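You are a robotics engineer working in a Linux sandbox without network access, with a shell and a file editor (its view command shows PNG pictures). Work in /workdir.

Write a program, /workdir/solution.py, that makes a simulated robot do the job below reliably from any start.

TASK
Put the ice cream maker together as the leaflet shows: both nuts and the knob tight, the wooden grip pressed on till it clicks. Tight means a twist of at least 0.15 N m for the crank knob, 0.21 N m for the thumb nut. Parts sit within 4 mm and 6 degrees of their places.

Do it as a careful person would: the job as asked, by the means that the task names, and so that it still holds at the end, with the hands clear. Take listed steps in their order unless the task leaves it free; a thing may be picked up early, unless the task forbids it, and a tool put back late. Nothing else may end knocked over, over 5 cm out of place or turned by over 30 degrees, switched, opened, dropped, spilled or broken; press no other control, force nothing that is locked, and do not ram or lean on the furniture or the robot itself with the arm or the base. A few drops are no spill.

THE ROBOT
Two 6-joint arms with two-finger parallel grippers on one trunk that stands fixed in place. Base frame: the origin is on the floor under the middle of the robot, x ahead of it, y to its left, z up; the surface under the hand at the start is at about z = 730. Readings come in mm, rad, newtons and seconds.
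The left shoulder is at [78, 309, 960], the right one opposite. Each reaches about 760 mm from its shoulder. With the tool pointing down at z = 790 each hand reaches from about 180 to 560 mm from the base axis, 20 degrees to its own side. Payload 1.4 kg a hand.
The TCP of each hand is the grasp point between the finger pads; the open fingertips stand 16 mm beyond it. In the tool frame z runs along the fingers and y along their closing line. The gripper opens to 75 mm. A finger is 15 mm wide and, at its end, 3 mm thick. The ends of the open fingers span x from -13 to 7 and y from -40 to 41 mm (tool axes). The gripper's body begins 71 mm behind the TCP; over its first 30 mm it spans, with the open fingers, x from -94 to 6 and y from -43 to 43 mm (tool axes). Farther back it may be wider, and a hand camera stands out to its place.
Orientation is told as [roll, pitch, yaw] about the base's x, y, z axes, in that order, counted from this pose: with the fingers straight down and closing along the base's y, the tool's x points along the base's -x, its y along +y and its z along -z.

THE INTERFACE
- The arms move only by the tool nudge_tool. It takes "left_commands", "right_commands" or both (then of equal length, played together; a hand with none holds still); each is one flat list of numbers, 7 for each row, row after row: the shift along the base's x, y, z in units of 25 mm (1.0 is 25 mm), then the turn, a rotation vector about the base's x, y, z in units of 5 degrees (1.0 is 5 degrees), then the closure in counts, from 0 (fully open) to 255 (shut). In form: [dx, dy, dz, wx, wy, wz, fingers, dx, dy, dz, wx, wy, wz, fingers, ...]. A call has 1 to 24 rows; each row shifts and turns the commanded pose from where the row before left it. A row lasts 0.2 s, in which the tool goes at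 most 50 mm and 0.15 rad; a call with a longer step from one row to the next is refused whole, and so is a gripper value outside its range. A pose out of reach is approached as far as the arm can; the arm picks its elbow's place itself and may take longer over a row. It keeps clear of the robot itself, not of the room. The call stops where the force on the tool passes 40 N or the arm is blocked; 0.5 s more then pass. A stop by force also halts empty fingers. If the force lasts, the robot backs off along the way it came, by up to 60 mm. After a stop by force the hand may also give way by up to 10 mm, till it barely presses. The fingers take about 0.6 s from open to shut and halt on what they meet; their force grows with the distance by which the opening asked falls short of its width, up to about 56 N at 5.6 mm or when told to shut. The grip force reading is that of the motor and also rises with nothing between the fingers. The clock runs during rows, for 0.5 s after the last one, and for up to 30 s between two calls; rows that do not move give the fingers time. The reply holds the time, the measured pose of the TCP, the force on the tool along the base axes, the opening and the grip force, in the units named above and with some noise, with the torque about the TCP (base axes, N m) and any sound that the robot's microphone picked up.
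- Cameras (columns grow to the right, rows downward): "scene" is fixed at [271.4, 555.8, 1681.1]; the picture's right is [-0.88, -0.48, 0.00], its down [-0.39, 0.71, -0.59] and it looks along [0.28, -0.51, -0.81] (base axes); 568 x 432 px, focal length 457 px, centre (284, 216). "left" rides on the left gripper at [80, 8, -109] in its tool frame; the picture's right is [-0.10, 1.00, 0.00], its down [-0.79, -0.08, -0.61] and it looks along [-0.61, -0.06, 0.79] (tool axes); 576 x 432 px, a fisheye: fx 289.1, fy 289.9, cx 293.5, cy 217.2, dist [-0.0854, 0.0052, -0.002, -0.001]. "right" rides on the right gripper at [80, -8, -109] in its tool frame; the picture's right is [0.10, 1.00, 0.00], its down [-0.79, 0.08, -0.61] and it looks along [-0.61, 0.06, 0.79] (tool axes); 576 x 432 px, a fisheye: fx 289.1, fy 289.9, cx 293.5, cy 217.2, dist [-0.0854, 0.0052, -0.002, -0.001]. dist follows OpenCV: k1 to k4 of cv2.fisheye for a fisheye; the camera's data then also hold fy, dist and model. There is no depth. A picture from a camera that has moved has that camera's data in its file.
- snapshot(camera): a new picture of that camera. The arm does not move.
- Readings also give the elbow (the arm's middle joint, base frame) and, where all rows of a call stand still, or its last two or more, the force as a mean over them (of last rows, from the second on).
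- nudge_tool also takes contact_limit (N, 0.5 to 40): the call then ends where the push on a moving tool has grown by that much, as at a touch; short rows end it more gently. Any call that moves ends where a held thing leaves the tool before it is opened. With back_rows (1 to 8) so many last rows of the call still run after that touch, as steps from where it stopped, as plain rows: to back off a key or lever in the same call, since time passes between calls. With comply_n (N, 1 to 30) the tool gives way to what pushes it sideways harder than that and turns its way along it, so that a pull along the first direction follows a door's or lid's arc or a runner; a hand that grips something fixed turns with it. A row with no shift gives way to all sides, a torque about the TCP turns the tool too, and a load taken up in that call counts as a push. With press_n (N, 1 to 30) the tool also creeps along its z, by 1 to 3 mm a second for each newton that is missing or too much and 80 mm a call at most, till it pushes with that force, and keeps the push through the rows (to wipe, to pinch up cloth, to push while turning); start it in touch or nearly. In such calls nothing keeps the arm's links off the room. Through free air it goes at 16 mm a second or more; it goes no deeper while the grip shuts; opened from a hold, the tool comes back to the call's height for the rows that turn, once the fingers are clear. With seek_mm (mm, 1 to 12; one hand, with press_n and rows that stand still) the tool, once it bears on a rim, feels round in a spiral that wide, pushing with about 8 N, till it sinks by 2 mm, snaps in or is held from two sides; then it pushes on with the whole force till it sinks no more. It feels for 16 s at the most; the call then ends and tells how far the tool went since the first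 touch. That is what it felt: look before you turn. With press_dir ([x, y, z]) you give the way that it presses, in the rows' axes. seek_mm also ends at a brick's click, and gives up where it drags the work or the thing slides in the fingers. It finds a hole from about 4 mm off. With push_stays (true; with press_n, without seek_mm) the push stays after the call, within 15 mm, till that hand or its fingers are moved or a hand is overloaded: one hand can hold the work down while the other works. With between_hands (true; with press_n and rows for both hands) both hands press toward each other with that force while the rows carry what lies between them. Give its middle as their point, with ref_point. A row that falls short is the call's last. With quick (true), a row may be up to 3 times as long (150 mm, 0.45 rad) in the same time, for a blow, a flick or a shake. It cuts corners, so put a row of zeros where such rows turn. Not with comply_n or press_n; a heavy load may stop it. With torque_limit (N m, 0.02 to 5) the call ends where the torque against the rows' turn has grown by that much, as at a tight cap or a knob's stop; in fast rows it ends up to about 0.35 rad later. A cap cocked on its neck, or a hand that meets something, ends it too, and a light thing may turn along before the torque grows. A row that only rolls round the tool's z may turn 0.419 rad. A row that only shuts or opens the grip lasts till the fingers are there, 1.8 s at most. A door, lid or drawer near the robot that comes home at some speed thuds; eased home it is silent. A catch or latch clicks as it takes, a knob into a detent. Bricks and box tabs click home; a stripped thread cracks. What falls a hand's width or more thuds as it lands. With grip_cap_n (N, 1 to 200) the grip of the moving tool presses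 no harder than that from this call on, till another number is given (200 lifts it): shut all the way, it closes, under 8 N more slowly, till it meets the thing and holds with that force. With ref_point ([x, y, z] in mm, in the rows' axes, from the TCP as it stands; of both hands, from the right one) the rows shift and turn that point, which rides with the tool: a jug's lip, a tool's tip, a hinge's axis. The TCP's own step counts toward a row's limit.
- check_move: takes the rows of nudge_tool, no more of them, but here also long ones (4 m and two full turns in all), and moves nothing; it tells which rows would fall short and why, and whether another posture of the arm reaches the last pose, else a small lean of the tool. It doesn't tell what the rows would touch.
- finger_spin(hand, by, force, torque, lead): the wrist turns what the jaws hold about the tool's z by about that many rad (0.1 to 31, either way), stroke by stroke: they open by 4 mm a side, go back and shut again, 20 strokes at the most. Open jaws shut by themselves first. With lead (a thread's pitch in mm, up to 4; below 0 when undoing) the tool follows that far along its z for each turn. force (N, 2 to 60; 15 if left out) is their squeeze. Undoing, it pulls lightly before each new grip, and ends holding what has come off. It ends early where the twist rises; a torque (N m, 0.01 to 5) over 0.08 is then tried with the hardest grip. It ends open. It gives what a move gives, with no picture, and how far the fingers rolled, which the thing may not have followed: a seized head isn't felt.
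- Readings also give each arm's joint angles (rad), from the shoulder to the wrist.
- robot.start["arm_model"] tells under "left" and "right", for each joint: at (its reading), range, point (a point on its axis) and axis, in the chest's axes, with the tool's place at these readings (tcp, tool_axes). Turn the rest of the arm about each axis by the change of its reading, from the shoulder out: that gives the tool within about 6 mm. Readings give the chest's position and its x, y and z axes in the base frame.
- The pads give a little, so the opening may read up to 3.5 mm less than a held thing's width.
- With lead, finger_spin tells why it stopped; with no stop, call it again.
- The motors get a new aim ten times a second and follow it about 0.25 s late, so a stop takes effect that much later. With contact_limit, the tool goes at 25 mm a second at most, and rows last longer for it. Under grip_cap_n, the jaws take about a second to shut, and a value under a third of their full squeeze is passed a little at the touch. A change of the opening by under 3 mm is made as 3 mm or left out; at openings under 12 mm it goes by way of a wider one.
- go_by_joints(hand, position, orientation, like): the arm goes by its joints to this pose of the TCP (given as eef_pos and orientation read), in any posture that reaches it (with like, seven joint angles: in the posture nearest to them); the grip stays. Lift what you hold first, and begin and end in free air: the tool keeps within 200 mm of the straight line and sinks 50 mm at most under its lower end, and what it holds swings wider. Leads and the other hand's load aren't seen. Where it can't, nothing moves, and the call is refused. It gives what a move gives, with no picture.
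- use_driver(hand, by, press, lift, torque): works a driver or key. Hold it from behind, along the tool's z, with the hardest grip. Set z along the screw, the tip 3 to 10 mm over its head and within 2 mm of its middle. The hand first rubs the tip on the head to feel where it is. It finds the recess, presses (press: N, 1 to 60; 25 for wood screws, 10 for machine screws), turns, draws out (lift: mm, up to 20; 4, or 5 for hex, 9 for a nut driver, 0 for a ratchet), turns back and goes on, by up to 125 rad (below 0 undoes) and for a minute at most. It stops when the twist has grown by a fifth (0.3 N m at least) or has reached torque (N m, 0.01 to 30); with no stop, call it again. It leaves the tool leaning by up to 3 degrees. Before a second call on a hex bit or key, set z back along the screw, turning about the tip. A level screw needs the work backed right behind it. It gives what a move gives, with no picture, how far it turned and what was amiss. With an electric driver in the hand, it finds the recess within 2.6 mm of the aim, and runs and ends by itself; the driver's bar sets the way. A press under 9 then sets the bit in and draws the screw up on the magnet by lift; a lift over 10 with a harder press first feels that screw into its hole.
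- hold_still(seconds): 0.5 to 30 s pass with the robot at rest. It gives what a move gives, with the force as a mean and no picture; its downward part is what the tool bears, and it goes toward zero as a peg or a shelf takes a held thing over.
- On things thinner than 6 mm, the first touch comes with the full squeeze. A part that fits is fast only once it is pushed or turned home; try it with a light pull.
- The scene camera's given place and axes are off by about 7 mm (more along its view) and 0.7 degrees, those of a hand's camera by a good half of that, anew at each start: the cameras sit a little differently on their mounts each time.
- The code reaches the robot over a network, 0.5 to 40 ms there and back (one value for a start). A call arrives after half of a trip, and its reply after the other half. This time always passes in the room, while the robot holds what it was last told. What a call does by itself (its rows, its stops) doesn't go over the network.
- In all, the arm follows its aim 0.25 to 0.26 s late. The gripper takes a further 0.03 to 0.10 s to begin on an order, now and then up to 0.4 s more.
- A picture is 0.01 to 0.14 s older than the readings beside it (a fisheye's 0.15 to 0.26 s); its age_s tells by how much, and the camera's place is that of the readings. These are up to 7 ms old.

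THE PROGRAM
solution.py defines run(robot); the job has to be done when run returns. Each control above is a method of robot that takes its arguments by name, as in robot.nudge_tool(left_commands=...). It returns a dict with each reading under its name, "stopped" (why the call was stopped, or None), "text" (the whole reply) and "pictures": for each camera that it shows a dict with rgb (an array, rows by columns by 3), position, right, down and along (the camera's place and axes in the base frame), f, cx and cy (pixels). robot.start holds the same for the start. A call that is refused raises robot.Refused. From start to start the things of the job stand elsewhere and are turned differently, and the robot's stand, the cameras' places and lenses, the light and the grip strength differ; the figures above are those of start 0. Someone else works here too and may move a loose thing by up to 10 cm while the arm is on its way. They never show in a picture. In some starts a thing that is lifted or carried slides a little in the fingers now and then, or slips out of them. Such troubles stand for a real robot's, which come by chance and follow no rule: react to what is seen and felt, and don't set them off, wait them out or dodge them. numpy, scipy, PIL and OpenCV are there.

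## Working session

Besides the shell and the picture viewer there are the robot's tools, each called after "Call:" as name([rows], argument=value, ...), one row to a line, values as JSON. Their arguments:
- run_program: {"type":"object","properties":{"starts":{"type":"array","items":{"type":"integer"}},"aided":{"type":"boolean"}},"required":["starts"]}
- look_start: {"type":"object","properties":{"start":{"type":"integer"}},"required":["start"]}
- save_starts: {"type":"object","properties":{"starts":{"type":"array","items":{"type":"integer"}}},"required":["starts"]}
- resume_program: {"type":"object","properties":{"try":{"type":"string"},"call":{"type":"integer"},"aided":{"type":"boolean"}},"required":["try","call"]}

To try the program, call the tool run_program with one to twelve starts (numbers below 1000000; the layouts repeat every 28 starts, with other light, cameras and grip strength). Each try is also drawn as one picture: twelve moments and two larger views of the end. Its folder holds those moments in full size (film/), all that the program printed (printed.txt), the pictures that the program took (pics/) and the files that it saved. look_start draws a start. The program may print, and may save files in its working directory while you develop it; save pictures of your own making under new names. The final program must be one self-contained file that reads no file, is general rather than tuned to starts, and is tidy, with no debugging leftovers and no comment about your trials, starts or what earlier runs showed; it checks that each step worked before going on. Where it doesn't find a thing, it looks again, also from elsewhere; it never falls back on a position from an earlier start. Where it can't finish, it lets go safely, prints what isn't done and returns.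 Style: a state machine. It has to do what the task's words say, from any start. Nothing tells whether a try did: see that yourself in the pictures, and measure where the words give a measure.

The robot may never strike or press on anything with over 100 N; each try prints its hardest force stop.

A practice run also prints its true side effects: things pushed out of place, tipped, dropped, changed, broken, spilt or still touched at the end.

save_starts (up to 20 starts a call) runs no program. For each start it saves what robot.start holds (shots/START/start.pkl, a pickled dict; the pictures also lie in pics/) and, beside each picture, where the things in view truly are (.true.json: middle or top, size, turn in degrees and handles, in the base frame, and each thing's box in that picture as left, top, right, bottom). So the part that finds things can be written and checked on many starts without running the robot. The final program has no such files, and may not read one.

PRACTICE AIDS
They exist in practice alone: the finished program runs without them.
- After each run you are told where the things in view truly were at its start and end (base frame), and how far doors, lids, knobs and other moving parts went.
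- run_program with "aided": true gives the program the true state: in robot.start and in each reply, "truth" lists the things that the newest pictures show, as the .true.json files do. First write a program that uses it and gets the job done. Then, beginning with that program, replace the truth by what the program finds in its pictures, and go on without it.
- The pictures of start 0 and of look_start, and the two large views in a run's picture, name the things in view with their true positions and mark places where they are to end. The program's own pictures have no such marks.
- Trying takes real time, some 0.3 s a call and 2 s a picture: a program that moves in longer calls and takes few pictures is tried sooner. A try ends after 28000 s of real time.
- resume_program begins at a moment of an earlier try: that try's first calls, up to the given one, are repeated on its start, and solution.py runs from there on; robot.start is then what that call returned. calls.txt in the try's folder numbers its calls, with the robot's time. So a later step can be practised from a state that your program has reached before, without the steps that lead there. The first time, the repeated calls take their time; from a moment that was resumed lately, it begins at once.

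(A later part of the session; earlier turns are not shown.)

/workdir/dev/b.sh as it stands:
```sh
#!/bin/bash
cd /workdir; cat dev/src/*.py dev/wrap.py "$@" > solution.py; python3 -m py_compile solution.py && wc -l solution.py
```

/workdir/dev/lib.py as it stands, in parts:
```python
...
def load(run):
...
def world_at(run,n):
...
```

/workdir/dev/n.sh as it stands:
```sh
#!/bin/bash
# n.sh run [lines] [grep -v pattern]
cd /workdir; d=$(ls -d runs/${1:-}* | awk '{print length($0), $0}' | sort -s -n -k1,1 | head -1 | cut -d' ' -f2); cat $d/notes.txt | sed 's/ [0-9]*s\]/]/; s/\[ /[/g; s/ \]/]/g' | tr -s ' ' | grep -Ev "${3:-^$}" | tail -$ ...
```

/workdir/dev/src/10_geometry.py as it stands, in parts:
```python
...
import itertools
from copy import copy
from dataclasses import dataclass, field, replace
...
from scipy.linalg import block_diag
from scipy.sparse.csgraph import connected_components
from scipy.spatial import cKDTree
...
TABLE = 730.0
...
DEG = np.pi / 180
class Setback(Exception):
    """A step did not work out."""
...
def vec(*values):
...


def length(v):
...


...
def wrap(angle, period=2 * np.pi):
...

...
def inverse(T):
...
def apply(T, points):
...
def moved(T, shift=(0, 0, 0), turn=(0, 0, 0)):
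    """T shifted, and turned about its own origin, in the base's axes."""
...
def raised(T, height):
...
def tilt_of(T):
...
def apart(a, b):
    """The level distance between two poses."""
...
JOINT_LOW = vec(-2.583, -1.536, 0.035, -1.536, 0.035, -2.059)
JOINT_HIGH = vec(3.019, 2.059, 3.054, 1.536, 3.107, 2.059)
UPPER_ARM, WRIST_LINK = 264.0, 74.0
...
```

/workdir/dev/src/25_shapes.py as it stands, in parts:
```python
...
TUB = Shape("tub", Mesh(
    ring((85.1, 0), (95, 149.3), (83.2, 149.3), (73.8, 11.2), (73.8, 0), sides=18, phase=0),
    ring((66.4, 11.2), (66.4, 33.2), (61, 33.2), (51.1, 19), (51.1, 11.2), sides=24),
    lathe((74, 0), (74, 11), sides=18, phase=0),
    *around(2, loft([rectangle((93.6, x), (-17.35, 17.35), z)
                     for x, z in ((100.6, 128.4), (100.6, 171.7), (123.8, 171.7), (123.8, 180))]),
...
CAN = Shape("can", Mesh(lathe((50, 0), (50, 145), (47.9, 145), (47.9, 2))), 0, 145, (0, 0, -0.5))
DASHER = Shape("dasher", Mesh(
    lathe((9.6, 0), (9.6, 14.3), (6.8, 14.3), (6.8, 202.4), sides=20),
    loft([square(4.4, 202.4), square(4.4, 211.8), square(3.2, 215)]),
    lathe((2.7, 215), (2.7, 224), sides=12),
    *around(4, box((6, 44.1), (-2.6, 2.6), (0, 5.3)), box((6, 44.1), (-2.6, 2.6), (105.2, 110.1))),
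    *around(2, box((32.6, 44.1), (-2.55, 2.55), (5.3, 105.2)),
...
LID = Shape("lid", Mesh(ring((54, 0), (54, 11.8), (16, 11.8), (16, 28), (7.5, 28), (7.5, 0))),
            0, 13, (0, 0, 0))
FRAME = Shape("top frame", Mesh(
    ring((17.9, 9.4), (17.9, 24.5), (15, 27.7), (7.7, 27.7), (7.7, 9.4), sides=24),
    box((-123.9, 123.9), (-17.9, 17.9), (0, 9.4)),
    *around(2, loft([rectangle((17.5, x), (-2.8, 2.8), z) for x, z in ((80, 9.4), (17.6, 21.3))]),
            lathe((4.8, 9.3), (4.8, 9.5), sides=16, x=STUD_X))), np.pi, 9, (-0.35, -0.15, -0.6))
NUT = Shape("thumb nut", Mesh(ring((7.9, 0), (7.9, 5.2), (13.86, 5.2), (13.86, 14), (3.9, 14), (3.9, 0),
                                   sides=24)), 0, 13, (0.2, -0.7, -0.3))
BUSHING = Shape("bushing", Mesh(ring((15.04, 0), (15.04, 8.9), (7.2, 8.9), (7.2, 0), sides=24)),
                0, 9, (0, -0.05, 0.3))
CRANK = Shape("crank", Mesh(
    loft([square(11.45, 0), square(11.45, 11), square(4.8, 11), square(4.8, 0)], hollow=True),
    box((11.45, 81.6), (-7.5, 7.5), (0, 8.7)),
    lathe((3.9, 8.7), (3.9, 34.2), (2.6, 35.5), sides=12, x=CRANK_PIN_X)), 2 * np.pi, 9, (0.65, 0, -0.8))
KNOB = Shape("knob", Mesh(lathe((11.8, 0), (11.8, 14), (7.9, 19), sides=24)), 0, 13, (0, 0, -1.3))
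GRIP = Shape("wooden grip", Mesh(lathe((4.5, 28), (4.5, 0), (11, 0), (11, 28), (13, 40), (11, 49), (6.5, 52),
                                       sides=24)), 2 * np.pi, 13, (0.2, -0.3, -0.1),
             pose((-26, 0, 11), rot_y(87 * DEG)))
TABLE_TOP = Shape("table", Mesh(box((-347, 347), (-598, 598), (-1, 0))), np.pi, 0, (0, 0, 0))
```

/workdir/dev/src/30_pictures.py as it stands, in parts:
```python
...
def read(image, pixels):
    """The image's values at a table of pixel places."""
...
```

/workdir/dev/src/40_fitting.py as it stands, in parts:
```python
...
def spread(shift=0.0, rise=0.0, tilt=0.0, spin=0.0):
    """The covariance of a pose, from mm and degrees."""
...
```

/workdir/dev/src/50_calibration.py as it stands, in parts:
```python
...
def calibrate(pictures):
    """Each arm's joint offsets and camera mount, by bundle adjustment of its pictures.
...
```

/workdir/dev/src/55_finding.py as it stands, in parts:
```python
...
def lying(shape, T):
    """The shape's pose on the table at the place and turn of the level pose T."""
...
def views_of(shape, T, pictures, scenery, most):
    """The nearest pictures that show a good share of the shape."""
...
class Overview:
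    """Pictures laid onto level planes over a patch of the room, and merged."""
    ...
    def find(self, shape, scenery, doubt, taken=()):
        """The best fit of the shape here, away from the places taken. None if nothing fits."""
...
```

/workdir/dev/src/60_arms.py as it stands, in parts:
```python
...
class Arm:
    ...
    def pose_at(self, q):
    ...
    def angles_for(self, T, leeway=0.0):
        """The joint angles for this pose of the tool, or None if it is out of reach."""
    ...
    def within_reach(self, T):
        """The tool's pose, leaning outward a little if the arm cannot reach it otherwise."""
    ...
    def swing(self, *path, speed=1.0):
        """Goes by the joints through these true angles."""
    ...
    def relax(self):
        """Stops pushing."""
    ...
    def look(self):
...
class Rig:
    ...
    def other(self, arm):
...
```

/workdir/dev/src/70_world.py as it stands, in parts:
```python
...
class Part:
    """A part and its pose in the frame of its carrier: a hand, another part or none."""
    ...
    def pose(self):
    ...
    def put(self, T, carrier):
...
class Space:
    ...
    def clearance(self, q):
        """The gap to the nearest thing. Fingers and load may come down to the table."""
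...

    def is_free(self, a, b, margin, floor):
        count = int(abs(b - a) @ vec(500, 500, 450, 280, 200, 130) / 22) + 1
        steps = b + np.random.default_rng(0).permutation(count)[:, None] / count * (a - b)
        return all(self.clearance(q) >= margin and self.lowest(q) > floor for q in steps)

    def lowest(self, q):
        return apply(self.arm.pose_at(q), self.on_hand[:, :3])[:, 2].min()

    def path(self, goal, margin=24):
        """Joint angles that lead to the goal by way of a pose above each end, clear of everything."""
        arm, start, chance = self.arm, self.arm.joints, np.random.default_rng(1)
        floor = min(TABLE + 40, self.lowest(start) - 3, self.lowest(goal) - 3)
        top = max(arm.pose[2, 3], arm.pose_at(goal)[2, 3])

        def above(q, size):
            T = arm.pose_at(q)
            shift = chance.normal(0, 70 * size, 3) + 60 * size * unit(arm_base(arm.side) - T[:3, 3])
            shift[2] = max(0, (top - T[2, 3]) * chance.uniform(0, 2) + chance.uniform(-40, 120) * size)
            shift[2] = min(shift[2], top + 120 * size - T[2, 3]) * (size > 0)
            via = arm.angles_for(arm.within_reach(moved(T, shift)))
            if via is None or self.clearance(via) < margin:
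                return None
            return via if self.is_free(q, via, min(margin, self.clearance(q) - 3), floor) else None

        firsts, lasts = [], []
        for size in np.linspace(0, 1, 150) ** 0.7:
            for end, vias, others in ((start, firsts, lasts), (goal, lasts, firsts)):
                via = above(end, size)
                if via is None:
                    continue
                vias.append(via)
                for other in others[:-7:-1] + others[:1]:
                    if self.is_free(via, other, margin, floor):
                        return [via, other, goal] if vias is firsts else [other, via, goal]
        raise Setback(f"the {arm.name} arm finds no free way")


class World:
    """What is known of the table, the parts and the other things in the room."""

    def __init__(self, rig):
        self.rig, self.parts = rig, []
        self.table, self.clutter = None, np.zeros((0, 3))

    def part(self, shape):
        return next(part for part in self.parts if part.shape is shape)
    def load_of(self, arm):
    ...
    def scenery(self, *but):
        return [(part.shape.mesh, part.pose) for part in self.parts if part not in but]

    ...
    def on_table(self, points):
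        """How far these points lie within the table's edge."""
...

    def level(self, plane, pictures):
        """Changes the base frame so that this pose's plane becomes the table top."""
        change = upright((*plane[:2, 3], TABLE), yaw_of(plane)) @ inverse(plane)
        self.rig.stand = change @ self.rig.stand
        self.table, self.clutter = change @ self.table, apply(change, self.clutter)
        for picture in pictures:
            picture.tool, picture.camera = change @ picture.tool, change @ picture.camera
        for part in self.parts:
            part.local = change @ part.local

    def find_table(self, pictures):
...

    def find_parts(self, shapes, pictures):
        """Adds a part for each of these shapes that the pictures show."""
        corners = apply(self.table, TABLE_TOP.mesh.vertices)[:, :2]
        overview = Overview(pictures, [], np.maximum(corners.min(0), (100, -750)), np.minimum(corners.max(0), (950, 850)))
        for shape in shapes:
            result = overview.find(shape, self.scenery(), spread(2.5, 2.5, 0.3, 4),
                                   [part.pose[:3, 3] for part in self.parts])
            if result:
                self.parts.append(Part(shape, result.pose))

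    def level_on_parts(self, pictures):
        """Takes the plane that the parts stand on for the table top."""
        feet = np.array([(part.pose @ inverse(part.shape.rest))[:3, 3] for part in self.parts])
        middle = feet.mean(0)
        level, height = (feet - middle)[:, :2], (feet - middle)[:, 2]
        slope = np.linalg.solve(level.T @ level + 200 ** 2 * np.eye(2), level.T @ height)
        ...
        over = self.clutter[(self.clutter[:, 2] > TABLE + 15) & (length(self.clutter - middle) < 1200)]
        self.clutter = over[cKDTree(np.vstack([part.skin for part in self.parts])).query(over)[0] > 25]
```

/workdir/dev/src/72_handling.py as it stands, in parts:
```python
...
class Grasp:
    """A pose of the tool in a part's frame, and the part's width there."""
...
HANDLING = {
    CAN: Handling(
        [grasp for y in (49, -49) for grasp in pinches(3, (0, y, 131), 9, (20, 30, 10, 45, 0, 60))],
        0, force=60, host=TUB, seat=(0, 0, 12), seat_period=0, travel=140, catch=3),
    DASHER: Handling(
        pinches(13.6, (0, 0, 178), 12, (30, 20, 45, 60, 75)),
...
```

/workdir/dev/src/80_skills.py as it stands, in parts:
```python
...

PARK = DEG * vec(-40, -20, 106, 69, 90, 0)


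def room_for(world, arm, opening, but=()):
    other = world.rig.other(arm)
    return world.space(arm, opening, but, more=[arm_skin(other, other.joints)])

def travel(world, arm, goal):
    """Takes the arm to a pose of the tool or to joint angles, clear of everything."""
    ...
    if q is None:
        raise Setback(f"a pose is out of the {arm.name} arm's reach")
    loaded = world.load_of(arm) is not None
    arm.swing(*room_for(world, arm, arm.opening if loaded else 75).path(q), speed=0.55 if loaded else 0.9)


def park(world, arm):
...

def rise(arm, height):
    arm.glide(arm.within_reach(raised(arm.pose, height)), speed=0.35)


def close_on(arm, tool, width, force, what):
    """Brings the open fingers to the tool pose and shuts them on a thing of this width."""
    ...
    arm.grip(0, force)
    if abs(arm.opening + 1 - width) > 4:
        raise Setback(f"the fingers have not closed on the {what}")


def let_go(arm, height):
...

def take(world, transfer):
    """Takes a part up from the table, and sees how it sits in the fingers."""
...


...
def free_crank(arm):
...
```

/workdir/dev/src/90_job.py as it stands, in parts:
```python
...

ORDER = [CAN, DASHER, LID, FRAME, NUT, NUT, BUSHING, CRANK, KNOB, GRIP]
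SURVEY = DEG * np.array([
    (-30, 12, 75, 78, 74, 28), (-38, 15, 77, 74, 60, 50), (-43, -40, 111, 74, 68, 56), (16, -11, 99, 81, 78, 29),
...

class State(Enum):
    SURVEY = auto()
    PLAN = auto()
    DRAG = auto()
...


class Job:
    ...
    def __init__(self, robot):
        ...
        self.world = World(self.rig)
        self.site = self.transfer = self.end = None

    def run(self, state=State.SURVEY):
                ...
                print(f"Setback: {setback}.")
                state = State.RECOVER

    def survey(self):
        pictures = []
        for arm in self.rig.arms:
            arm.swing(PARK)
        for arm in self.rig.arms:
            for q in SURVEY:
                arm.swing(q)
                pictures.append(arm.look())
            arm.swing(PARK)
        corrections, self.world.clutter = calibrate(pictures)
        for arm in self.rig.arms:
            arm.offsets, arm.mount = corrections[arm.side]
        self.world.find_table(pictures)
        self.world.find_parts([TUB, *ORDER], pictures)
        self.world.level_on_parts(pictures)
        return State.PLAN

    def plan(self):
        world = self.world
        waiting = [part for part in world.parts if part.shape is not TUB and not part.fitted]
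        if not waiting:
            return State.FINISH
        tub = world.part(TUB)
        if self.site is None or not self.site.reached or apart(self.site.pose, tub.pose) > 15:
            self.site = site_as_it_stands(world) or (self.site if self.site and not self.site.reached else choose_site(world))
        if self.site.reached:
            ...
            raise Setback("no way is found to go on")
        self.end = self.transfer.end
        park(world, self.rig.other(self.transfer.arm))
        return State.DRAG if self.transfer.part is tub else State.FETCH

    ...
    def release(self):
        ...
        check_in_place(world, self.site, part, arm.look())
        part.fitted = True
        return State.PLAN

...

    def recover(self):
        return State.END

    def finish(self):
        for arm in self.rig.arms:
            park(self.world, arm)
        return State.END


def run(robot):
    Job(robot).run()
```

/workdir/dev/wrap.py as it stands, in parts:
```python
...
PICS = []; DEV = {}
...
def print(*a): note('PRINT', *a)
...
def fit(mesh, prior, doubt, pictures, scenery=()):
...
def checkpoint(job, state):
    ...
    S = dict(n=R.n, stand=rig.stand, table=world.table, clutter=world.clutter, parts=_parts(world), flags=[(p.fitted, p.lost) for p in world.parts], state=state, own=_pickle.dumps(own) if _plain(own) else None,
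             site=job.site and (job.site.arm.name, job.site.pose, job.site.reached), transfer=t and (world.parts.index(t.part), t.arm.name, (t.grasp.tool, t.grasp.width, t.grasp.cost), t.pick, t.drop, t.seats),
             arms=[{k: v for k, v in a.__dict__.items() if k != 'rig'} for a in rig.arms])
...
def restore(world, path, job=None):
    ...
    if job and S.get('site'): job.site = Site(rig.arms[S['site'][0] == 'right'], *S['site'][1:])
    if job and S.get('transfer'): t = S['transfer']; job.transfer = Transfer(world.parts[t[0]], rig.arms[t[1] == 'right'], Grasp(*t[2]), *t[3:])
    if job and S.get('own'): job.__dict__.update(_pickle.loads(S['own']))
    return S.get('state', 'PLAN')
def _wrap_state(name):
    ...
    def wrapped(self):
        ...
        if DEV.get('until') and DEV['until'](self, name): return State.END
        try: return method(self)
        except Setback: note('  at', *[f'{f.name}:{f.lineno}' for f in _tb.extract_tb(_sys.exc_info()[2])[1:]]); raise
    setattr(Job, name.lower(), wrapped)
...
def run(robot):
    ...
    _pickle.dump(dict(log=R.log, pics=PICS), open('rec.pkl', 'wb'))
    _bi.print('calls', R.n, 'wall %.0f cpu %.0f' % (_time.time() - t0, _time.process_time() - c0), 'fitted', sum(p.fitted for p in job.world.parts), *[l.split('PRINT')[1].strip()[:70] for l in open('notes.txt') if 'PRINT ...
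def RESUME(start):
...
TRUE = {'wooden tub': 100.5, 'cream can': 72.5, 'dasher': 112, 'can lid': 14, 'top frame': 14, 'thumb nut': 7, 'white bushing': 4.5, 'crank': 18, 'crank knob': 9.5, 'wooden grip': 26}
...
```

View /workdir/v/a.png

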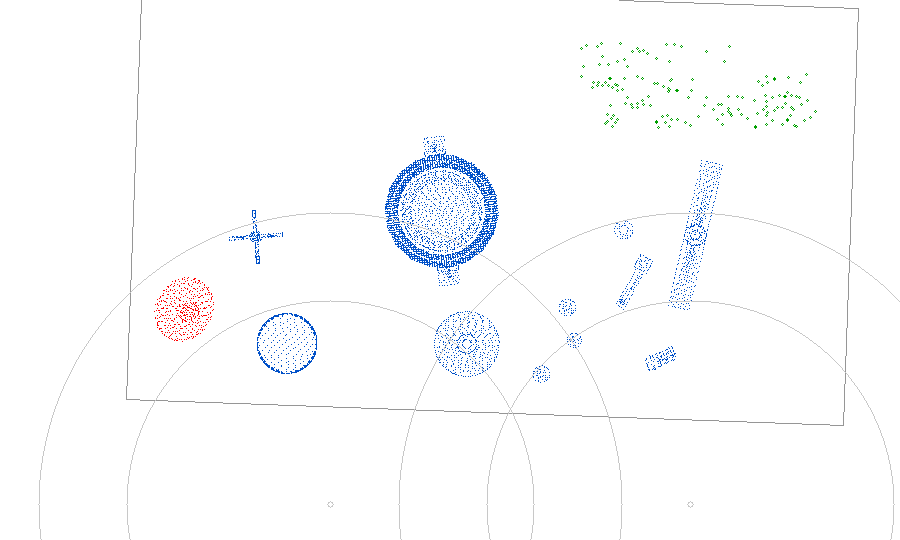

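```bash
cd /workdir && dev/n.sh 032_start10 14; cat > dev/t.py <<'E'
exec(open('/workdir/dev/lib.py').read())
R=pickle.load(open('/workdir/runs/032_start10/rec.pkl','rb'))
for n,name,kw,e in R['log'][-16:]:
    if name=='nudge_tool':
        s='left' if 'left_commands' in kw else 'right'
        print(n,s,np.delete(e[s+'_joint angles'],2)/DEG,np.array(e[s+'_eef_pos']),[l[:200] for l in e['text'].split('\n') if 'allow' in l][:0])
print(e['text'])
E
python3 dev/t.py
```

```text
[179] see tub 0.68/174 [-0.3 -1.1 -0.2] [-0.2 0. 0.] 
[185] see dasher 0.53/463 0.53/460 [-0.2 0. 0.1] [0. 0.1 0.] 
[185] see tub 0.70/175 [-0.4 -0.7 0.1] [-0.1 0.1 -0.] 
[204] lower from 144.1 to -0.7 (0.0) in 17 [0. -0.2] [0. 0.1 -0.1]
[204] RELEASE
[210] see tub 0.62/305 [0.4 -0. -0.2] [-0.2 -0.1 -0.1] 
[210] see dasher 0.48/307 0.48/304 [-0.1 -0.1 0.3] [-0.1 -0.3 0.1] 
[211] PLAN
[211] truth dasher [-0.8 -1.2 16.] yaw -30.00 tilt 0
[211] FETCH lid left lean 40 [293. 452.] -> [378. 235.]
[214] see lid 0.68/326 [0.7 1.1 -0.2] [0.1 -0.1 0.] 
[222] at fetch:2025 take:1692 close_on:1673
[222] PRINT Setback: the fingers have not closed on the lid.
[222] RECOVER
207 left [ 10.77  -4.01 105.83  48.82  91.1   -0.97] [ 388.1  241.5 1000.8] []
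208 left [ 10.77  -4.01 105.71  49.1   91.1   -1.09] [ 387.6  241.9 1001.2] []
212 left [-33.58  -5.1  154.41  -9.8   90.53  -3.21] [304.4 467.3 831.9] []
215 left [-33.8   -3.32 153.32 -10.03  90.53  -3.38] [307.  469.7 828.5] []
216 left [-33.98  -3.21 152.81  -5.79  90.01  -3.38] [297.  463.  822.6] []
217 left [-34.09  -4.18 153.21  -4.53  89.9   -3.61] [292.2 460.1 822.7] []
218 left [-34.09  -3.09 152.69  -3.61  89.9   -3.61] [289.9 458.6 818.9] []
219 left [-34.21  -2.98 152.29  -3.09  89.9   -3.78] [290.1 459.5 819.2] []
220 left [-34.21  -2.81 152.52  -3.5   89.9   -3.78] [290.  459.7 818.6] []
221 left [-34.49  -3.09 152.52  -3.32  89.78  -4.01] [289.1 460.5 819.4] []
222 left [-34.49  -2.81 152.58  -3.72  89.78  -4.01] [289.1 460.4 818.3] []
time: 307.9
left_eef_pos: [289.1, 460.4, 818.3]
left_orientation: [0.044, -0.59, 0.517]
left_ft_force: [-1.3, -0.5, -0.1]
left_mean force: [-0.18, -0.46, 0.53]
left_torque: [-0.01, -0.02, 0.01]
left_gripper_width: 0.0
left_gripper_force: 41.3
left_joint angles: [-0.602, -0.049, 0.0, 2.663, -0.065, 1.567, -0.07]
left_elbow: [66.1, 303.9, 1224.0]
right_eef_pos: [236.6, -448.7, 1048.6]
right_orientation: [-0.003, -0.434, -0.693]
right_ft_force: [0.6, 0.2, 0.0]
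right_mean force: [0.0, -0.14, -0.02]
right_torque: [0.02, 0.0, -0.01]
right_gripper_width: 75.0
right_gripper_force: 0.0
right_joint angles: [-0.698, -0.351, 0.0, 1.852, 1.206, 1.571, -0.005]
right_elbow: [5.9, -253.9, 1208.2]
left joints allow a turn about the tool's z of: [0.0, -2.269]
chest position: [-0.0, 0.0, 959.9]
chest axes: [[1.0, 0.0, 0.0], [0.0, 1.0, 0.0], [0.0, 0.0, 1.0]]
```

```bash
cd /workdir && cat dev/src/30_pictures.py && sed -n 1,103p dev/src/20_meshes.py
```

```text
# ---------------------------------------------------------------- pictures

class Lens:
    """The fisheye of a hand camera."""

    def __init__(self, shot):
        self.focus = 1.001 * vec(shot["f"], shot["fy"])
        self.centre = vec(shot["cx"] + 0.6, shot["cy"] + 0.5)
        self.size = shot["rgb"].shape[:2]
        self.terms = [*np.array(shot["dist"])[::-1], 1.0]

    def bend(self, angle):
        return angle * np.polyval(np.array(self.terms, angle.dtype), angle * angle)

    def project(self, points):
        radius = np.hypot(points[..., 0], points[..., 1]) + 1e-9
        scale = self.bend(np.minimum(np.arctan2(radius, points[..., 2]), 1.6)) / radius
        return points[..., :2] * scale[..., None] * self.focus + self.centre

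    def rays(self, pixels):
        plane = (pixels - self.centre) / self.focus
        angles = np.linspace(0, 1.6, 2000)
        angle = np.interp(length(plane), self.bend(angles), angles)[..., None]
        return np.concatenate([unit(plane) * np.sin(angle), np.cos(angle)], -1)

    def covers(self, pixels):
        inside = (pixels > 3) & (pixels < vec(*self.size[::-1]) - 4)
        return inside.all(-1) & (length(pixels - self.centre) < 278)


def read(image, pixels):
    """The image's values at a table of pixel places."""
    return cv2.remap(image, pixels.astype(np.float32), None, cv2.INTER_LINEAR)


def grain_of(image):
    """The edges as vectors of twice their angle, of a length that levels off at 1."""
    dx, dy = (cv2.Scharr(image, -1, *way, scale=1 / 32) for way in ((1, 0), (0, 1)))
    channels = np.ones(3, np.float32)
    a, b = (dx * dx - dy * dy) @ channels, 2 * (dx * dy) @ channels
    return np.stack([a, b], -1) / (np.hypot(a, b) + 4.0 ** 2)[..., None]


def doubled(normals):
    return np.stack([normals[..., 0] ** 2 - normals[..., 1] ** 2,
                     2 * normals[..., 0] * normals[..., 1]], -1)


@dataclass(eq=False)
class Picture:
    rgb: np.ndarray
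    lens: Lens
    side: int
    joints: np.ndarray
    opening: float
    tool: np.ndarray
    camera: np.ndarray

    @cached_property
    def tones(self):
        """The colours, smoothed and with the dark ones spread out."""
        return cv2.GaussianBlur(255 * (self.rgb.astype(np.float32) / 255 + 0.02) ** 0.65, (0, 0), 0.7)

    @cached_property
    def grain(self):
        return grain_of(self.tones)

    @cached_property
    def tints(self):
        """Redness, blueness and brightness against the bright, grey table top."""
        red, green, blue = cv2.split(np.log(self.tones))
        tints = np.dstack([red - green, blue - green, green]) / 0.65
        sample = tints[::4, ::4].reshape(-1, 3)
        grey = sample[(length(sample[:, :2]) < 0.25) & (sample[:, 2] > np.percentile(sample[:, 2], 65))]
        return tints - np.median(grey if len(grey) else sample, 0)

    @property
    def eye(self):
        return self.camera[:3, 3]

    def project(self, points):
        return self.lens.project(apply(inverse(self.camera), points))

    def hand(self, but=None):
        """The meshes of the hand that bears the camera, with their pose."""
        return [(mesh, self.tool) for mesh in (fingers(round(self.opening)), PALM) if mesh is not but]

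    def mask(self, scenery, margin):
        """The pixels that show neither the hand nor the scenery."""
        mask = np.zeros(self.lens.size, np.uint8)
        cv2.circle(mask, np.intp(self.lens.centre), 280, 1, -1)
        shares = np.linspace(0, 1, 4, endpoint=False)[:, None]
        for mesh, T in [*scenery, *self.hand()]:
            corners = mesh.corners[mesh.facing(apply(inverse(T), self.eye)) & mesh.real][:, :, None]
            rims = corners + shares * (np.roll(corners, 1, 1) - corners)
            rims = self.project(apply(T, rims.reshape(len(corners), -1, 3)))
            for rim in rims[self.lens.covers(rims).any(1)]:
                cv2.fillPoly(mask, [np.int32(rim.round())], 0)
        return cv2.erode(mask, np.ones((2 * margin + 1,) * 2), borderValue=0)

    def sees(self, points, scenery):
        """Which points are in the picture and hidden by no (mesh, pose) of the scenery."""
        seen = self.lens.covers(self.project(points))
        for mesh, T in scenery:
            local = inverse(T)
            seen[seen] = ~mesh.hides(apply(local, self.eye), apply(local, points[seen]))
        return seen


# ------------------------------------------------------------------ meshes

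def loft(rings, hollow=False):
    """The solid through a row of rings. A hollow one joins its last ring to its first."""
    rings = np.array(rings, float)
    if not hollow:
        middles = rings[[0, -1]].mean(1, keepdims=True)
        ends = middles + 1e-4 * (rings[[0, -1]] - middles)
        rings = np.concatenate([ends[:1], rings, ends[1:]])
    a = np.arange(rings.size // 3).reshape(rings.shape[:2])
    b, d = np.roll(a, -1, 1), np.roll(a, -1, 0)
    c = np.roll(b, -1, 0)
    faces = np.concatenate([np.stack([a, b, c], -1), np.stack([a, c, d], -1)]).reshape(-1, 3)
    vertices = rings.reshape(-1, 3)
    return vertices, faces if np.linalg.det(vertices[faces]).sum() > 0 else faces[:, ::-1]


def lathe(*profile, sides=36, hollow=False, x=0.0, phase=0.5):
    """A solid of revolution from (radius, height) pairs, its axis at x."""
    angles = (np.arange(sides) + phase) * 2 * np.pi / sides
    return loft([np.column_stack([x + r * np.cos(angles), r * np.sin(angles), np.full(sides, z)])
                 for r, z in profile], hollow)


def rectangle(xs, ys, z):
    return [(xs[0], ys[0], z), (xs[1], ys[0], z), (xs[1], ys[1], z), (xs[0], ys[1], z)]


def box(xs, ys, zs):
    return loft([rectangle(xs, ys, z) for z in zs])


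def placed(T, solid):
    return apply(T, solid[0]), solid[1]


def around(count, *solids):
    """Copies of the solids, evenly turned about z."""
    return [placed(upright((0, 0, 0), 2 * np.pi * k / count), solid)
            for k in range(count) for solid in solids]


class Mesh:
    """Closed solids, with the edges that a camera can see of them."""

    def __init__(self, *solids):
        self.solids = solids
        starts = np.cumsum([0] + [len(vertices) for vertices, _ in solids])
        self.vertices = np.vstack([vertices for vertices, _ in solids])
        faces = np.vstack([faces + start for (_, faces), start in zip(solids, starts)])
        corners = self.vertices[faces]
        normals = np.cross(corners[:, 1] - corners[:, 0], corners[:, 2] - corners[:, 0])
        real = length(normals) > 0.05
        self.normals = unit(normals)
        self.levels = (self.normals * corners[:, 0]).sum(1)
        self.corners, self.real = corners, real
        sides = np.sort(np.stack([faces, np.roll(faces, 1, 1)], -1).reshape(-1, 2), 1)
        order = np.lexsort(sides.T)
        edges, beside = sides[order[::2]], order.reshape(-1, 2) // 3
        keep = real[beside].all(1)
        self.edges, self.beside = edges[keep], beside[keep]
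        self.sharp = self.normals[self.beside].prod(1).sum(1) < np.cos(38 * DEG)

    @lru_cache(None)
    def skin(self, step):
        """Points on the surface, about step apart."""
        points = []
        for a, b, c in self.corners[self.real]:
            count = int(max(length(b - a), length(c - a)) / step * 1.5) + 1
            u, v = np.nonzero(np.tri(count + 1)[::-1])
            points.append(a + (np.outer(u, b - a) + np.outer(v, c - a)) / count)
        points = np.vstack(points)
        return points[np.unique((points / step).round(), axis=0, return_index=True)[1]]

    def facing(self, eye):
        return self.normals @ eye > self.levels

    def outline(self, eye, step, most):
        """Points on the creases and contours seen from the eye, and their directions."""
        front = self.facing(eye)[self.beside]
        edges = self.edges[(front[:, 0] != front[:, 1]) | (self.sharp & front.any(1))]
        a, b = self.vertices[edges[:, 0]], self.vertices[edges[:, 1]]
        spans = np.r_[0, np.cumsum(length(unit(a - eye) - unit(b - eye)))]
        count = int(np.clip(spans[-1] / step, 1, most))
        at = np.interp((np.arange(count) + 0.5) / count * spans[-1], spans, np.arange(len(spans)))
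        index = at.astype(int)
        return a[index] + (at - index)[:, None] * (b - a)[index], unit(b - a)[index]

    def hides(self, eye, points):
        """Which of the points lie behind this mesh."""
        front = self.facing(eye) & self.real
        corners = (self.corners[front] - eye).astype(np.float32)
        rays = (points - eye).astype(np.float32)
        walls = np.cross(corners, np.roll(corners, 1, 1))
        within = (rays @ walls[:, 0].T >= 0) & (rays @ walls[:, 1].T >= 0)
        ray, face = np.nonzero(within & (rays @ walls[:, 2].T >= 0))
        normals = self.normals[front][face]
        share = (normals * corners[face, 0]).sum(1) / np.minimum((normals * rays[ray]).sum(1), -1e-6)
        hidden = np.zeros(len(points), bool)
        hidden[ray[(1 - share) * length(rays[ray]) > 1.0]] = True
        return hidden
```

```bash
cd /workdir && python3 - <<'E'
import re
def sub(f,a,b,cnt=1):
    s=open(f).read(); assert s.count(a)>=1,(f,a); open(f,'w').write(s.replace(a,b) if cnt==0 else s.replace(a,b,cnt))
def cut(f,a,b,new):
    s=open(f).read(); i=s.index(a); j=s.index(b,i) if b else len(s); open(f,'w').write(s[:i]+new+s[j:])
G='dev/src/10_geometry.py'; W='dev/src/70_world.py'
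sub(G,'JOINT_HIGH = vec(3.019, 2.059, 3.054, 1.536, 3.107, 2.059)','JOINT_HIGH = vec(3.019, 2.059, 2.62, 1.536, 3.107, 2.059)')
sub(G,'import connected_components','import connected_components, dijkstra')
cut(W,'    def is_free(self, a, b','class World:','''    def lowest(self, q):
        return apply(self.arm.pose_at(q), self.on_hand[:, :3])[:, 2].min()

    def vias(self, start, goal, count=160):
        """Joint angles strewn above and around the direct way."""
        arm, chance = self.arm, np.random.default_rng(0)
        low, high = sorted(arm.pose_at(q)[2, 3] for q in (start, goal))
        for size in np.linspace(0, 1, count) ** 1.5:
            T = arm.pose_at(start + np.clip(chance.uniform(-0.5, 1.5), 0, 1) * (goal - start))
            shift = chance.normal(0, 130 * size, 3)
            shift[2] = chance.uniform(low, max(high + 60, TABLE + 400)) - T[2, 3]
            via = arm.angles_for(arm.within_reach(moved(T, shift)))
            if via is not None:
                yield via

    def path(self, goal, dread):
        """The joint angles that lead to the goal at the least cost, clear of everything.

        The cost is the way's length, weighted by the function dread of the tool's place.
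        The gap to other things may be narrow at the two ends only.
        """
        ends, vias = [self.arm.joints, goal], list(self.vias(self.arm.joints, goal))
        places, gaps = np.array([self.arm.pose_at(q)[:3, 3] for q in ends]), vec(*map(self.clearance, ends))
        floor = min(TABLE + 40, *[self.lowest(q) - 3 for q in ends])

        def is_free(q):
            needed = min(margin, *gaps - 3 + margin / 120 * length(places - self.arm.pose_at(q)[:3, 3]))
            return self.clearance(q) >= needed and self.lowest(q) > floor

        @lru_cache(None)
        def is_open(a, b, margin):
            count = int(spans[a, b] / 20) + 1
            shares = (np.random.default_rng(0).permutation(count) + 0.5) / count
            return all(is_free(nodes[a] + share * (nodes[b] - nodes[a])) for share in shares)

        for margin in (24, 15, 7):
            nodes = np.array([*ends, *filter(is_free, vias)])
            spans = abs(nodes[:, None] - nodes) @ vec(500, 500, 450, 280, 200, 130)
            points = np.array([self.arm.pose_at(q)[:3, 3] for q in nodes])
            costs = 60 + spans * sum(dread(points[:, None] * share + points * (1 - share)) for share in (0.2, 0.5, 0.8)) / 3
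            for _ in range(1500):
                before, route = dijkstra(costs, indices=1, return_predecessors=True)[1], [0]
                while route[-1] > 1 or route == [0]:
                    route.append(before[route[-1]])
                if route[-1] < 0:
                    break
                shut = next((leg for leg in zip(route, route[1:]) if not is_open(*sorted(leg), margin)), None)
                if shut is None:
                    return nodes[route[1:]]
                costs[shut] = costs[shut[::-1]] = np.inf
        raise Setback(f"the {self.arm.name} arm finds no free way")


''')
sub(W,'''    def level(self, plane, pictures):''','''    def peril(self, points):
        """How bad it would be to lose a thing at these points: worse from high up and near the table's edge."""
        return 1 + (points[..., 2] - TABLE) / 40 * np.interp(self.on_table(points), (0, 200), (3, 1))

    def level(self, plane, pictures):''')
K='dev/src/80_skills.py'
sub(K,'''    loaded = world.load_of(arm) is not None
    arm.swing(*room_for(world, arm, arm.opening if loaded else 75).path(q), speed=0.55 if loaded else 0.9)''','''    if world.load_of(arm):
        arm.swing(*room_for(world, arm, arm.opening).path(q, world.peril), speed=0.5)
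    else:
        arm.swing(*room_for(world, arm, 75).path(q, lambda points: 1), speed=0.9)''')
E
cat > dev/t.py <<'E'
exec(open('/workdir/dev/lib.py').read())
for run,n,lift in (('032_start25',74,45),('032_start1',255,36)):
    w=world_at(run,n); a=w.rig.arms[0]; S=pickle.load(open(f'/workdir/runs/{run}/state_{n}.pkl','rb')); t=S['transfer']
    sp=room_for(w,a,a.opening); goal=a.angles_for(a.within_reach(raised(t[4],lift)))
    for d in (w.peril,lambda p:1):
        t0=time.time(); P=sp.path(goal,d); print('%.1fs'%(time.time()-t0),a.pose[:3,3].round(),[a.pose_at(q)[:3,3].round() for q in P])
E
python3 dev/t.py; (time python3 dev/p1.py $(seq 0 13)) > /tmp/p1a.txt 2>&1 & (python3 dev/p1.py $(seq 14 27) > /tmp/p1b.txt 2>&1; wait); wait; cat /tmp/p1a.txt /tmp/p1b.txt
```

```text
2.2s [326.  74. 804.] [array([311.,  40., 887.]), array([325.,  73., 890.]), array([389., 227., 905.]), array([426., 335., 939.]), array([349., 493., 943.]), array([391., 530., 824.]), array([377., 538., 805.])]
1.1s [326.  74. 804.] [array([279.,  78., 941.]), array([349., 493., 943.]), array([377., 538., 805.])]
0.5s [322. -46. 791.] [array([325., -50., 794.]), array([476.,  92., 878.]), array([450.,  78., 918.]), array([ 441.,  317., 1005.]), array([386., 336., 979.])]
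1.0s [322. -46. 791.] [array([343.,  46., 965.]), array([ 394.,  182., 1034.]), array([ 403.,  360., 1007.]), array([386., 336., 979.])]
0 4s l[389 277] (can l20) (lid l20) (tub l60) l20 l75 l40 (rame r40) l20 l0 (nut r30) l0 l10 l30 (knob r0) l0 r87
1 2s l[387 229] l20 l60 l40 l40 (nut l30) l0 l0 l40 l20 (knob r0) l0 r87
2 5s l[393 229] (can l20) (lid l30) (tub l4) l20 l30 l40 (rame r20) l30 (nut r0) l0 l0 l20 (rank r30) l10 l0 r87
3 6s l[367 257] (can l20) (lid l20) (rank r10) (tub l30) l20 l45 l40 (rame r40) l20 (nut r30) l0 l0 l10 l10 l0 (grip r20) r87
4 5s l[325 159] (can l20) (sher l30) (lid l20) (tub l4) l20 l30 l40 r30 (nut r0) l0 (nut r0) l0 r30 r40 (knob l30) l0 r77
5 4s l[393 229] (can l20) (sher l30) (tub l4) l20 l30 l40 (rame r10) l20 (nut r0) l0 (nut r0) l0 l10 l20 l0 r77
6 4s l[343 150] (can l20) (knob l0) (tub l4) l20 l30 l40 l20 (nut r0) l0 l0 r30 r40 l0 r77
7 4s l[361 166] (can l20) (hing l10) (tub l16) l20 l30 l40 r40 l0 (nut r0) l0 l10 r40 (knob r0) l0 r87
8 6s l[351 145] (can l20) (lid l20) (tub l4) l20 l30 l40 r30 (nut r0) l0 (nut r0) l0 l10 (rank r10) l40 l0 r77
9 6s l[324 244] (can r20) (rame r20) (hing l10) (rank l10) (tub l16) l20 l30 l40 l20 (nut r0) l0 (nut r0) l0 l10 l10 l0 r77
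10 4s l[383 231] (can l20) (tub l4) l20 l30 l40 l40 (nut r10) l0 (nut r30) l0 l10 l0 (knob r0) l0 r87
11 5s l[361 191] (can l20) (tub l30) l20 l30 l40 (rame r20) r40 (nut r20) l0 l0 r40 r40 (knob r0) l0 r87
12 5s l[379 184] (can l20) (lid l20) (rank l10) (tub l45) l20 l30 l40 r40 l0 (nut r0) l0 r40 l10 (knob r0) l0 r87
13 4s l[360 140] (can l20) (nut l0) (tub l15) l20 l30 l40 r30 l0 (nut r40) l0 l20 r40 (knob r20) l0 r77

real	1m5.428s
user	1m4.759s
sys	0m0.136s
14 7s r[ 360 -140] (nut r0) (nut r0) (hing r30) (rank l40) (grip r0) (tub r4) r60 l75 l40 r20 r0 r0 r20 l30 r0 r77
15 5s l[397 253] (can l20) (knob l0) (tub l4) l20 l30 l40 l40 (nut r0) l0 l0 l30 l10 l0 (grip r30) r87
16 5s l[351 145] (can l20) (sher l30) (lid l20) (hing r10) (tub l30) l20 l30 l40 r30 (nut l30) l0 l0 l10 (rank r10) r40 l0 r87
17 5s l[324 244] (can l20) (sher l30) (lid l20) (nut l0) (tub l45) l20 l30 l40 l20 (nut r0) l0 l0 l40 (rank r40) l0 l0 r97
18 5s l[343 150] (nut l0) (rank l10) (tub l16) l20 l45 l40 r30 l0 (nut r0) l0 l10 l10 (knob r20) l0 r87
19 5s l[399 276] (can l20) (lid l20) (tub l4) l20 l30 l40 (rame r30) l20 l0 l0 (hing r10) l10 l10 l0 r87
20 4s l[325 159] (can l20) (lid l20) (tub l4) l20 l30 l40 r30 (nut r0) l0 (nut l30) l0 r30 r40 l0 r87
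21 5s l[360 140] (can l20) (hing l40) (tub l4) l20 l30 l40 r30 (nut r0) l0 (nut r0) l0 l10 r30 (knob r0) l0 r47
22 6s l[377 209] (sher l30) (tub l45) l20 l30 l40 (rame r40) l20 (nut r0) l0 (nut r0) l0 l30 l10 l0 l62
23 4s l[377 255] (can r20) (sher l30) (tub l15) l20 l30 l40 (rame r20) l20 (nut r0) l0 l0 l30 l10 l0 r87
24 5s l[360 140] (can l20) (lid l20) (tub l4) l20 l30 l40 r30 (nut r0) l0 (nut r0) l0 l20 (rank r10) r40 l0 r62
25 3s l[334 178] (can l20) (lid l20) (tub l15) l20 l30 l40 r40 l0 l0 r40 r40 l0 r87
26 5s l[360 140] (can l20) (tub l30) l20 l30 l40 r30 (nut r20) l0 l0 r30 r30 (knob r0) l0 r87
27 5s l[387 206] (can l21) (tub l30) l20 l60 l40 (rame r40) l20 (nut r20) l0 l0 l30 (rank l40) l10 (knob r10) l0 r62
```

```bash
cd /workdir && cat > dev/t.py <<'E'
exec(open('/workdir/dev/lib.py').read())
for run in ('032_start1','032_start0','032_start10'):
    R=pickle.load(open(f'/workdir/runs/{run}/rec.pkl','rb'))
    print(run,[(n,kw['grip_cap_n'],e['left_gripper_width'],e['left_gripper_force']) for n,name,kw,e in R['log'] if name=='nudge_tool' and 'grip_cap_n' in kw and kw.get('left_commands',[0])[-1]==255])
R=pickle.load(open(f'/workdir/runs/032_start1/rec.pkl','rb'))
for n,name,kw,e in R['log'][-6:]:
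    if 'time' in e and name!='snapshot': print(n,name,e['time'],e['left_eef_pos'],e['left_gripper_width'],len(kw.get('left_commands',[]))//7)
print([l for l in e['text'].split('\n') if not l.startswith(('left','right','chest'))])
E
python3 dev/t.py
```

```text
032_start1 [(71, 60, 2.5, 50.1), (118, 50, 13.3, 49.6), (165, 50, 31.0, 50.1), (211, 55, 35.3, 49.9), (251, 35, 26.7, 30.5)]
032_start0 [(70, 60, 3.8, 56.1), (97, 50, 30.4, 49.6), (122, 200, 14.3, 56.1)]
032_start10 [(70, 60, 3.0, 56.8), (95, 200, 13.1, 57.1), (123, 60, 3.0, 57.0), (172, 50, 13.1, 47.5), (222, 50, 0.0, 41.3)]
251 nudge_tool 332.8 [330.9, -35.3, 750.9] 26.7 2
252 nudge_tool 334.5 [330.9, -33.3, 793.8] 26.7 6
253 hold_still 335.5 [331.0, -33.6, 794.2] 26.7 0
255 hold_still 336.6 [331.1, -33.6, 794.3] 26.7 0
256 nudge_tool 341.7 [329.4, -36.7, 944.4] 0.0 24
['time: 341.7', 'heard: thud, thud, thud, thud', 'stopped in row 7 (left hand): the held thing left the tool; the commanded pose is now the measured one']
```

```bash
cd /workdir && cat > dev/ed.py <<'E'
import glob
def _f(f): return glob.glob(f'/workdir/dev/src/{f}*')[0] if f[0].isdigit() else '/workdir/dev/'+f
def sub(f,a,b):
    f=_f(f); s=open(f).read(); assert s.count(a)==1,(f,s.count(a),a); open(f,'w').write(s.replace(a,b))
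def cut(f,a,b,new):
    f=_f(f); s=open(f).read(); assert s.count(a)==1,(f,s.count(a),a); i=s.index(a); j=s.index(b,i+1) if b else len(s); open(f,'w').write(s[:i]+new+s[j:])
E
python3 - <<'E'
exec(open('dev/ed.py').read())
sub('70','''            costs = 60 + spans * sum(dread(points[:, None] * share + points * (1 - share)) for share in (0.2, 0.5, 0.8)) / 3
''','''            costs = (80 + spans) * sum(dread(points[:, None] * share + points * (1 - share)) for share in (0.2, 0.5, 0.8))
''')
sub('70','''return [(part.shape.mesh, part.pose) for part in self.parts if part not in but]''','''return [(part.shape.mesh, part.pose) for part in self.parts if part not in but and not part.lost]''')
cut('70','    def find_parts(self','    def level_on_parts','''    def find_parts(self, pictures):
        """Checks that the things on the table are where they were, and seeks the lost ones."""
        for part in self.parts:
            if part.carrier is None and not part.lost:
                scenery = self.scenery(part)
                views = views_of(part.shape, part.pose, pictures, scenery, 6)
                part.lost = len(views) > 2 and fit(part.shape.mesh, part.pose, spread(3, 2, 0.3, 3), views, scenery).support < 0.25
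        corners = apply(self.table, TABLE_TOP.mesh.vertices)[:, :2]
        overview = Overview(pictures, self.scenery(), np.maximum(corners.min(0), (100, -750)),
                            np.minimum(corners.max(0), (950, 850)))
        for part in self.parts:
            taken = [T[:3, 3] for _, T in self.scenery()]
            result = part.lost and overview.find(part.shape, self.scenery(), spread(2.5, 2.5, 0.3, 4), taken)
            if result:
                part.put(result.pose, None)
                part.lost = False

''')
sub('70','''        feet = np.array([(part.pose @ inverse(part.shape.rest))[:3, 3] for part in self.parts])''','''        found = [part for part in self.parts if not part.lost]
        feet = np.array([(part.pose @ inverse(part.shape.rest))[:3, 3] for part in found])''')
sub('70','np.vstack([part.skin for part in self.parts])).query(over)','np.vstack([part.skin for part in found])).query(over)')
cut('75','@dataclass\nclass Transfer','@dataclass\nclass Site','''@dataclass
class Transfer:
    """An arm takes a part with the tool at pick, and lets go of it with the tool at drop."""
    part: Part
    arm: Arm
    grasp: Grasp
    pick: np.ndarray
    drop: np.ndarray
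    seats: bool = False

    def __post_init__(self):
        self.start = self.part.pose
        self.end = self.drop @ inverse(self.pick) @ self.start


''')
sub('80','''    if abs(arm.opening + 1 - width) > 4:
''','''    if not holds_on(arm, width):
''')
sub('80','def close_on(','''def holds_on(arm, width):
    return max(width - 5, 0.8) < arm.opening < width + 3


def close_on(''')
sub('80','def rise(arm','''def sweep(world):
    """Pictures of the whole table, from both hands."""
    pictures = []
    for arm in world.rig.arms:
        park(world, world.rig.other(arm))
        for q in SURVEY:
            with suppress(Setback):
                travel(world, arm, q)
                pictures.append(arm.look())
    return pictures


def rise(arm''')
sub('10','from copy import copy','from contextlib import suppress\nfrom copy import copy')
sub('80','''PARK = DEG * vec(-40, -20, 106, 69, 90, 0)
''','''PARK = DEG * vec(-40, -20, 106, 69, 90, 0)
SURVEY = DEG * np.array([
    (-30, 12, 75, 78, 74, 28), (-38, 15, 77, 74, 60, 50), (-43, -40, 111, 74, 68, 56), (16, -11, 99, 81, 78, 29),
    (20, 7, 82, 80, 93, 23), (29, 28, 43, 81, 100, -11), (49, -33, 102, 79, 115, -38), (49, -12, 113, 49, 136, -41),
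    (4, 8, 89, 69, 126, -61), (-24, 22, 55, 77, 99, -75)])
''')
sub('80','def take(world','''def withdraw(world, arm):
    """Gets a hand clear after a setback. It keeps a loose part if it still has it."""
    arm.relax()
    part = world.load_of(arm)
    if part and arm.opening < 0.8:
        part.put(lying(part.shape, part.pose), None)
        part.lost = True
    elif part:
        tub, handling = world.part(TUB), HANDLING[part.shape]
        clear = apply(world.part(handling.host).pose, handling.seat)[2] + handling.travel + 25
        rise(arm, max(clear - part.pose[2, 3], 0) if apart(part.pose, tub.pose) < 130 else handling.lift / 2)
        return
    if arm.closure > 0:
        if tilt_of(arm.pose) < 110 * DEG:
            free_crank(arm)
        else:
            let_go(arm, 45)


def take(world''')
cut('90','SURVEY = DEG','class State','\n\n')
cut('90','    def survey(self):','        world = self.world\n        waiting','''    def survey(self):
        world = self.world
        pictures = sweep(world)
        corrections, world.clutter = calibrate(pictures)
        for arm in self.rig.arms:
            arm.offsets, arm.mount = corrections[arm.side]
        world.find_table(pictures)
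        world.parts = [Part(shape, lying(shape, world.table), lost=True) for shape in (TUB, *ORDER)]
        world.find_parts(pictures)
        world.level_on_parts(pictures)
        return State.PLAN

    def search(self):
        self.world.find_parts(sweep(self.world))
        for part in self.world.parts:
            if part.lost:
                raise Setback(f"the {part.shape.name} is not found")
        return State.PLAN

    def plan(self):
''')
sub('90','''        if not waiting:
            return State.FINISH
''','''        if not waiting:
            return State.FINISH
        if any(part.lost for part in world.parts):
            return State.SEARCH
''')
sub('90','    PLAN = auto()','    SEARCH = auto()\n    PLAN = auto()')
sub('90','''        self.site = self.transfer = self.end = None
''','''        self.site = self.transfer = None
        self.setbacks = 0
''')
sub('90','''                state = State.RECOVER
''','''                self.setbacks += 1
                state = State.RECOVER if self.setbacks < PATIENCE else State.END
''')
sub('90','ORDER = [CAN, DASHER, LID, FRAME, NUT, NUT, BUSHING, CRANK, KNOB, GRIP]\n','ORDER = [CAN, DASHER, LID, FRAME, NUT, NUT, BUSHING, CRANK, KNOB, GRIP]\nPATIENCE = 4')
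sub('90','        self.end = self.transfer.end\n','')
s=open('dev/src/90_job.py').read().replace('self.end','self.transfer.end'); open('dev/src/90_job.py','w').write(s)
sub('90','''        part.fitted = True
''','''        part.fitted, self.setbacks = True, 0
''')
cut('90','    def recover(self):','    def finish','''    def recover(self):
        """Gets the hands clear. A part that is still held goes back to where it was taken from."""
        for arm in self.rig.arms:
            withdraw(self.world, arm)
        if self.world.table is None:
            return State.SURVEY
        if any(map(self.world.load_of, self.rig.arms)):
            self.transfer.end = self.transfer.start
            return State.PUT_DOWN
        return State.PLAN

''')
sub('wrap.py',"t.pick, t.drop, t.seats),","t.pick, t.drop, t.seats), ends=t and (t.start, t.end),")
sub('wrap.py',"Grasp(*t[2]), *t[3:])\n","Grasp(*t[2]), *t[3:]); job.transfer.start, job.transfer.end = S['ends'] if 'ends' in S else (job.transfer.start, _pickle.loads(S['own'])['end'])\n")
sub('wrap.py',"        try: return method(self)\n","""        lost = [p for p in self.world.parts if p.lost]
        try:
            try: return method(self)
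            finally:
                if name == 'SEARCH': truth_lost(lost)
""")
open('dev/wrap.py','a').write('''
def truth_lost(lost):
    for p in lost:
        T = {(t['name'], tuple(t['centre'])): t for e in PICS[-20:] for t in e['truth'] or [] if p.shape.name in t['name'] and t['name'] in TRUE}
        print('lost', p.shape.name, 'no' if p.lost else p.pose[:3, 3].round(), 'true', *[(t['centre'], t.get('tilt')) for t in T.values()])
''')
sub('wrap.py',"[:70] for l in open('notes.txt') if 'PRINT' in l][-4:])","[:110] for l in open('notes.txt') if 'PRINT' in l][-5:])")
E
dev/b.sh; cat dev/src/90_job.py | head -30
```

```text
2291 solution.py


# --------------------------------------------------------------------- job

ORDER = [CAN, DASHER, LID, FRAME, NUT, NUT, BUSHING, CRANK, KNOB, GRIP]
PATIENCE = 4

class State(Enum):
    SURVEY = auto()
    SEARCH = auto()
    PLAN = auto()
    DRAG = auto()
    FETCH = auto()
    PUT_DOWN = auto()
    INSERT = auto()
    SCREW = auto()
    RELEASE = auto()
    PRESS = auto()
    RECOVER = auto()
    FINISH = auto()
    END = auto()


class Job:
    """The state machine. Each state is the method of its name, which returns the next state."""

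    def __init__(self, robot):
        self.rig = Rig(robot)
        self.world = World(self.rig)
        self.site = self.transfer = None
```

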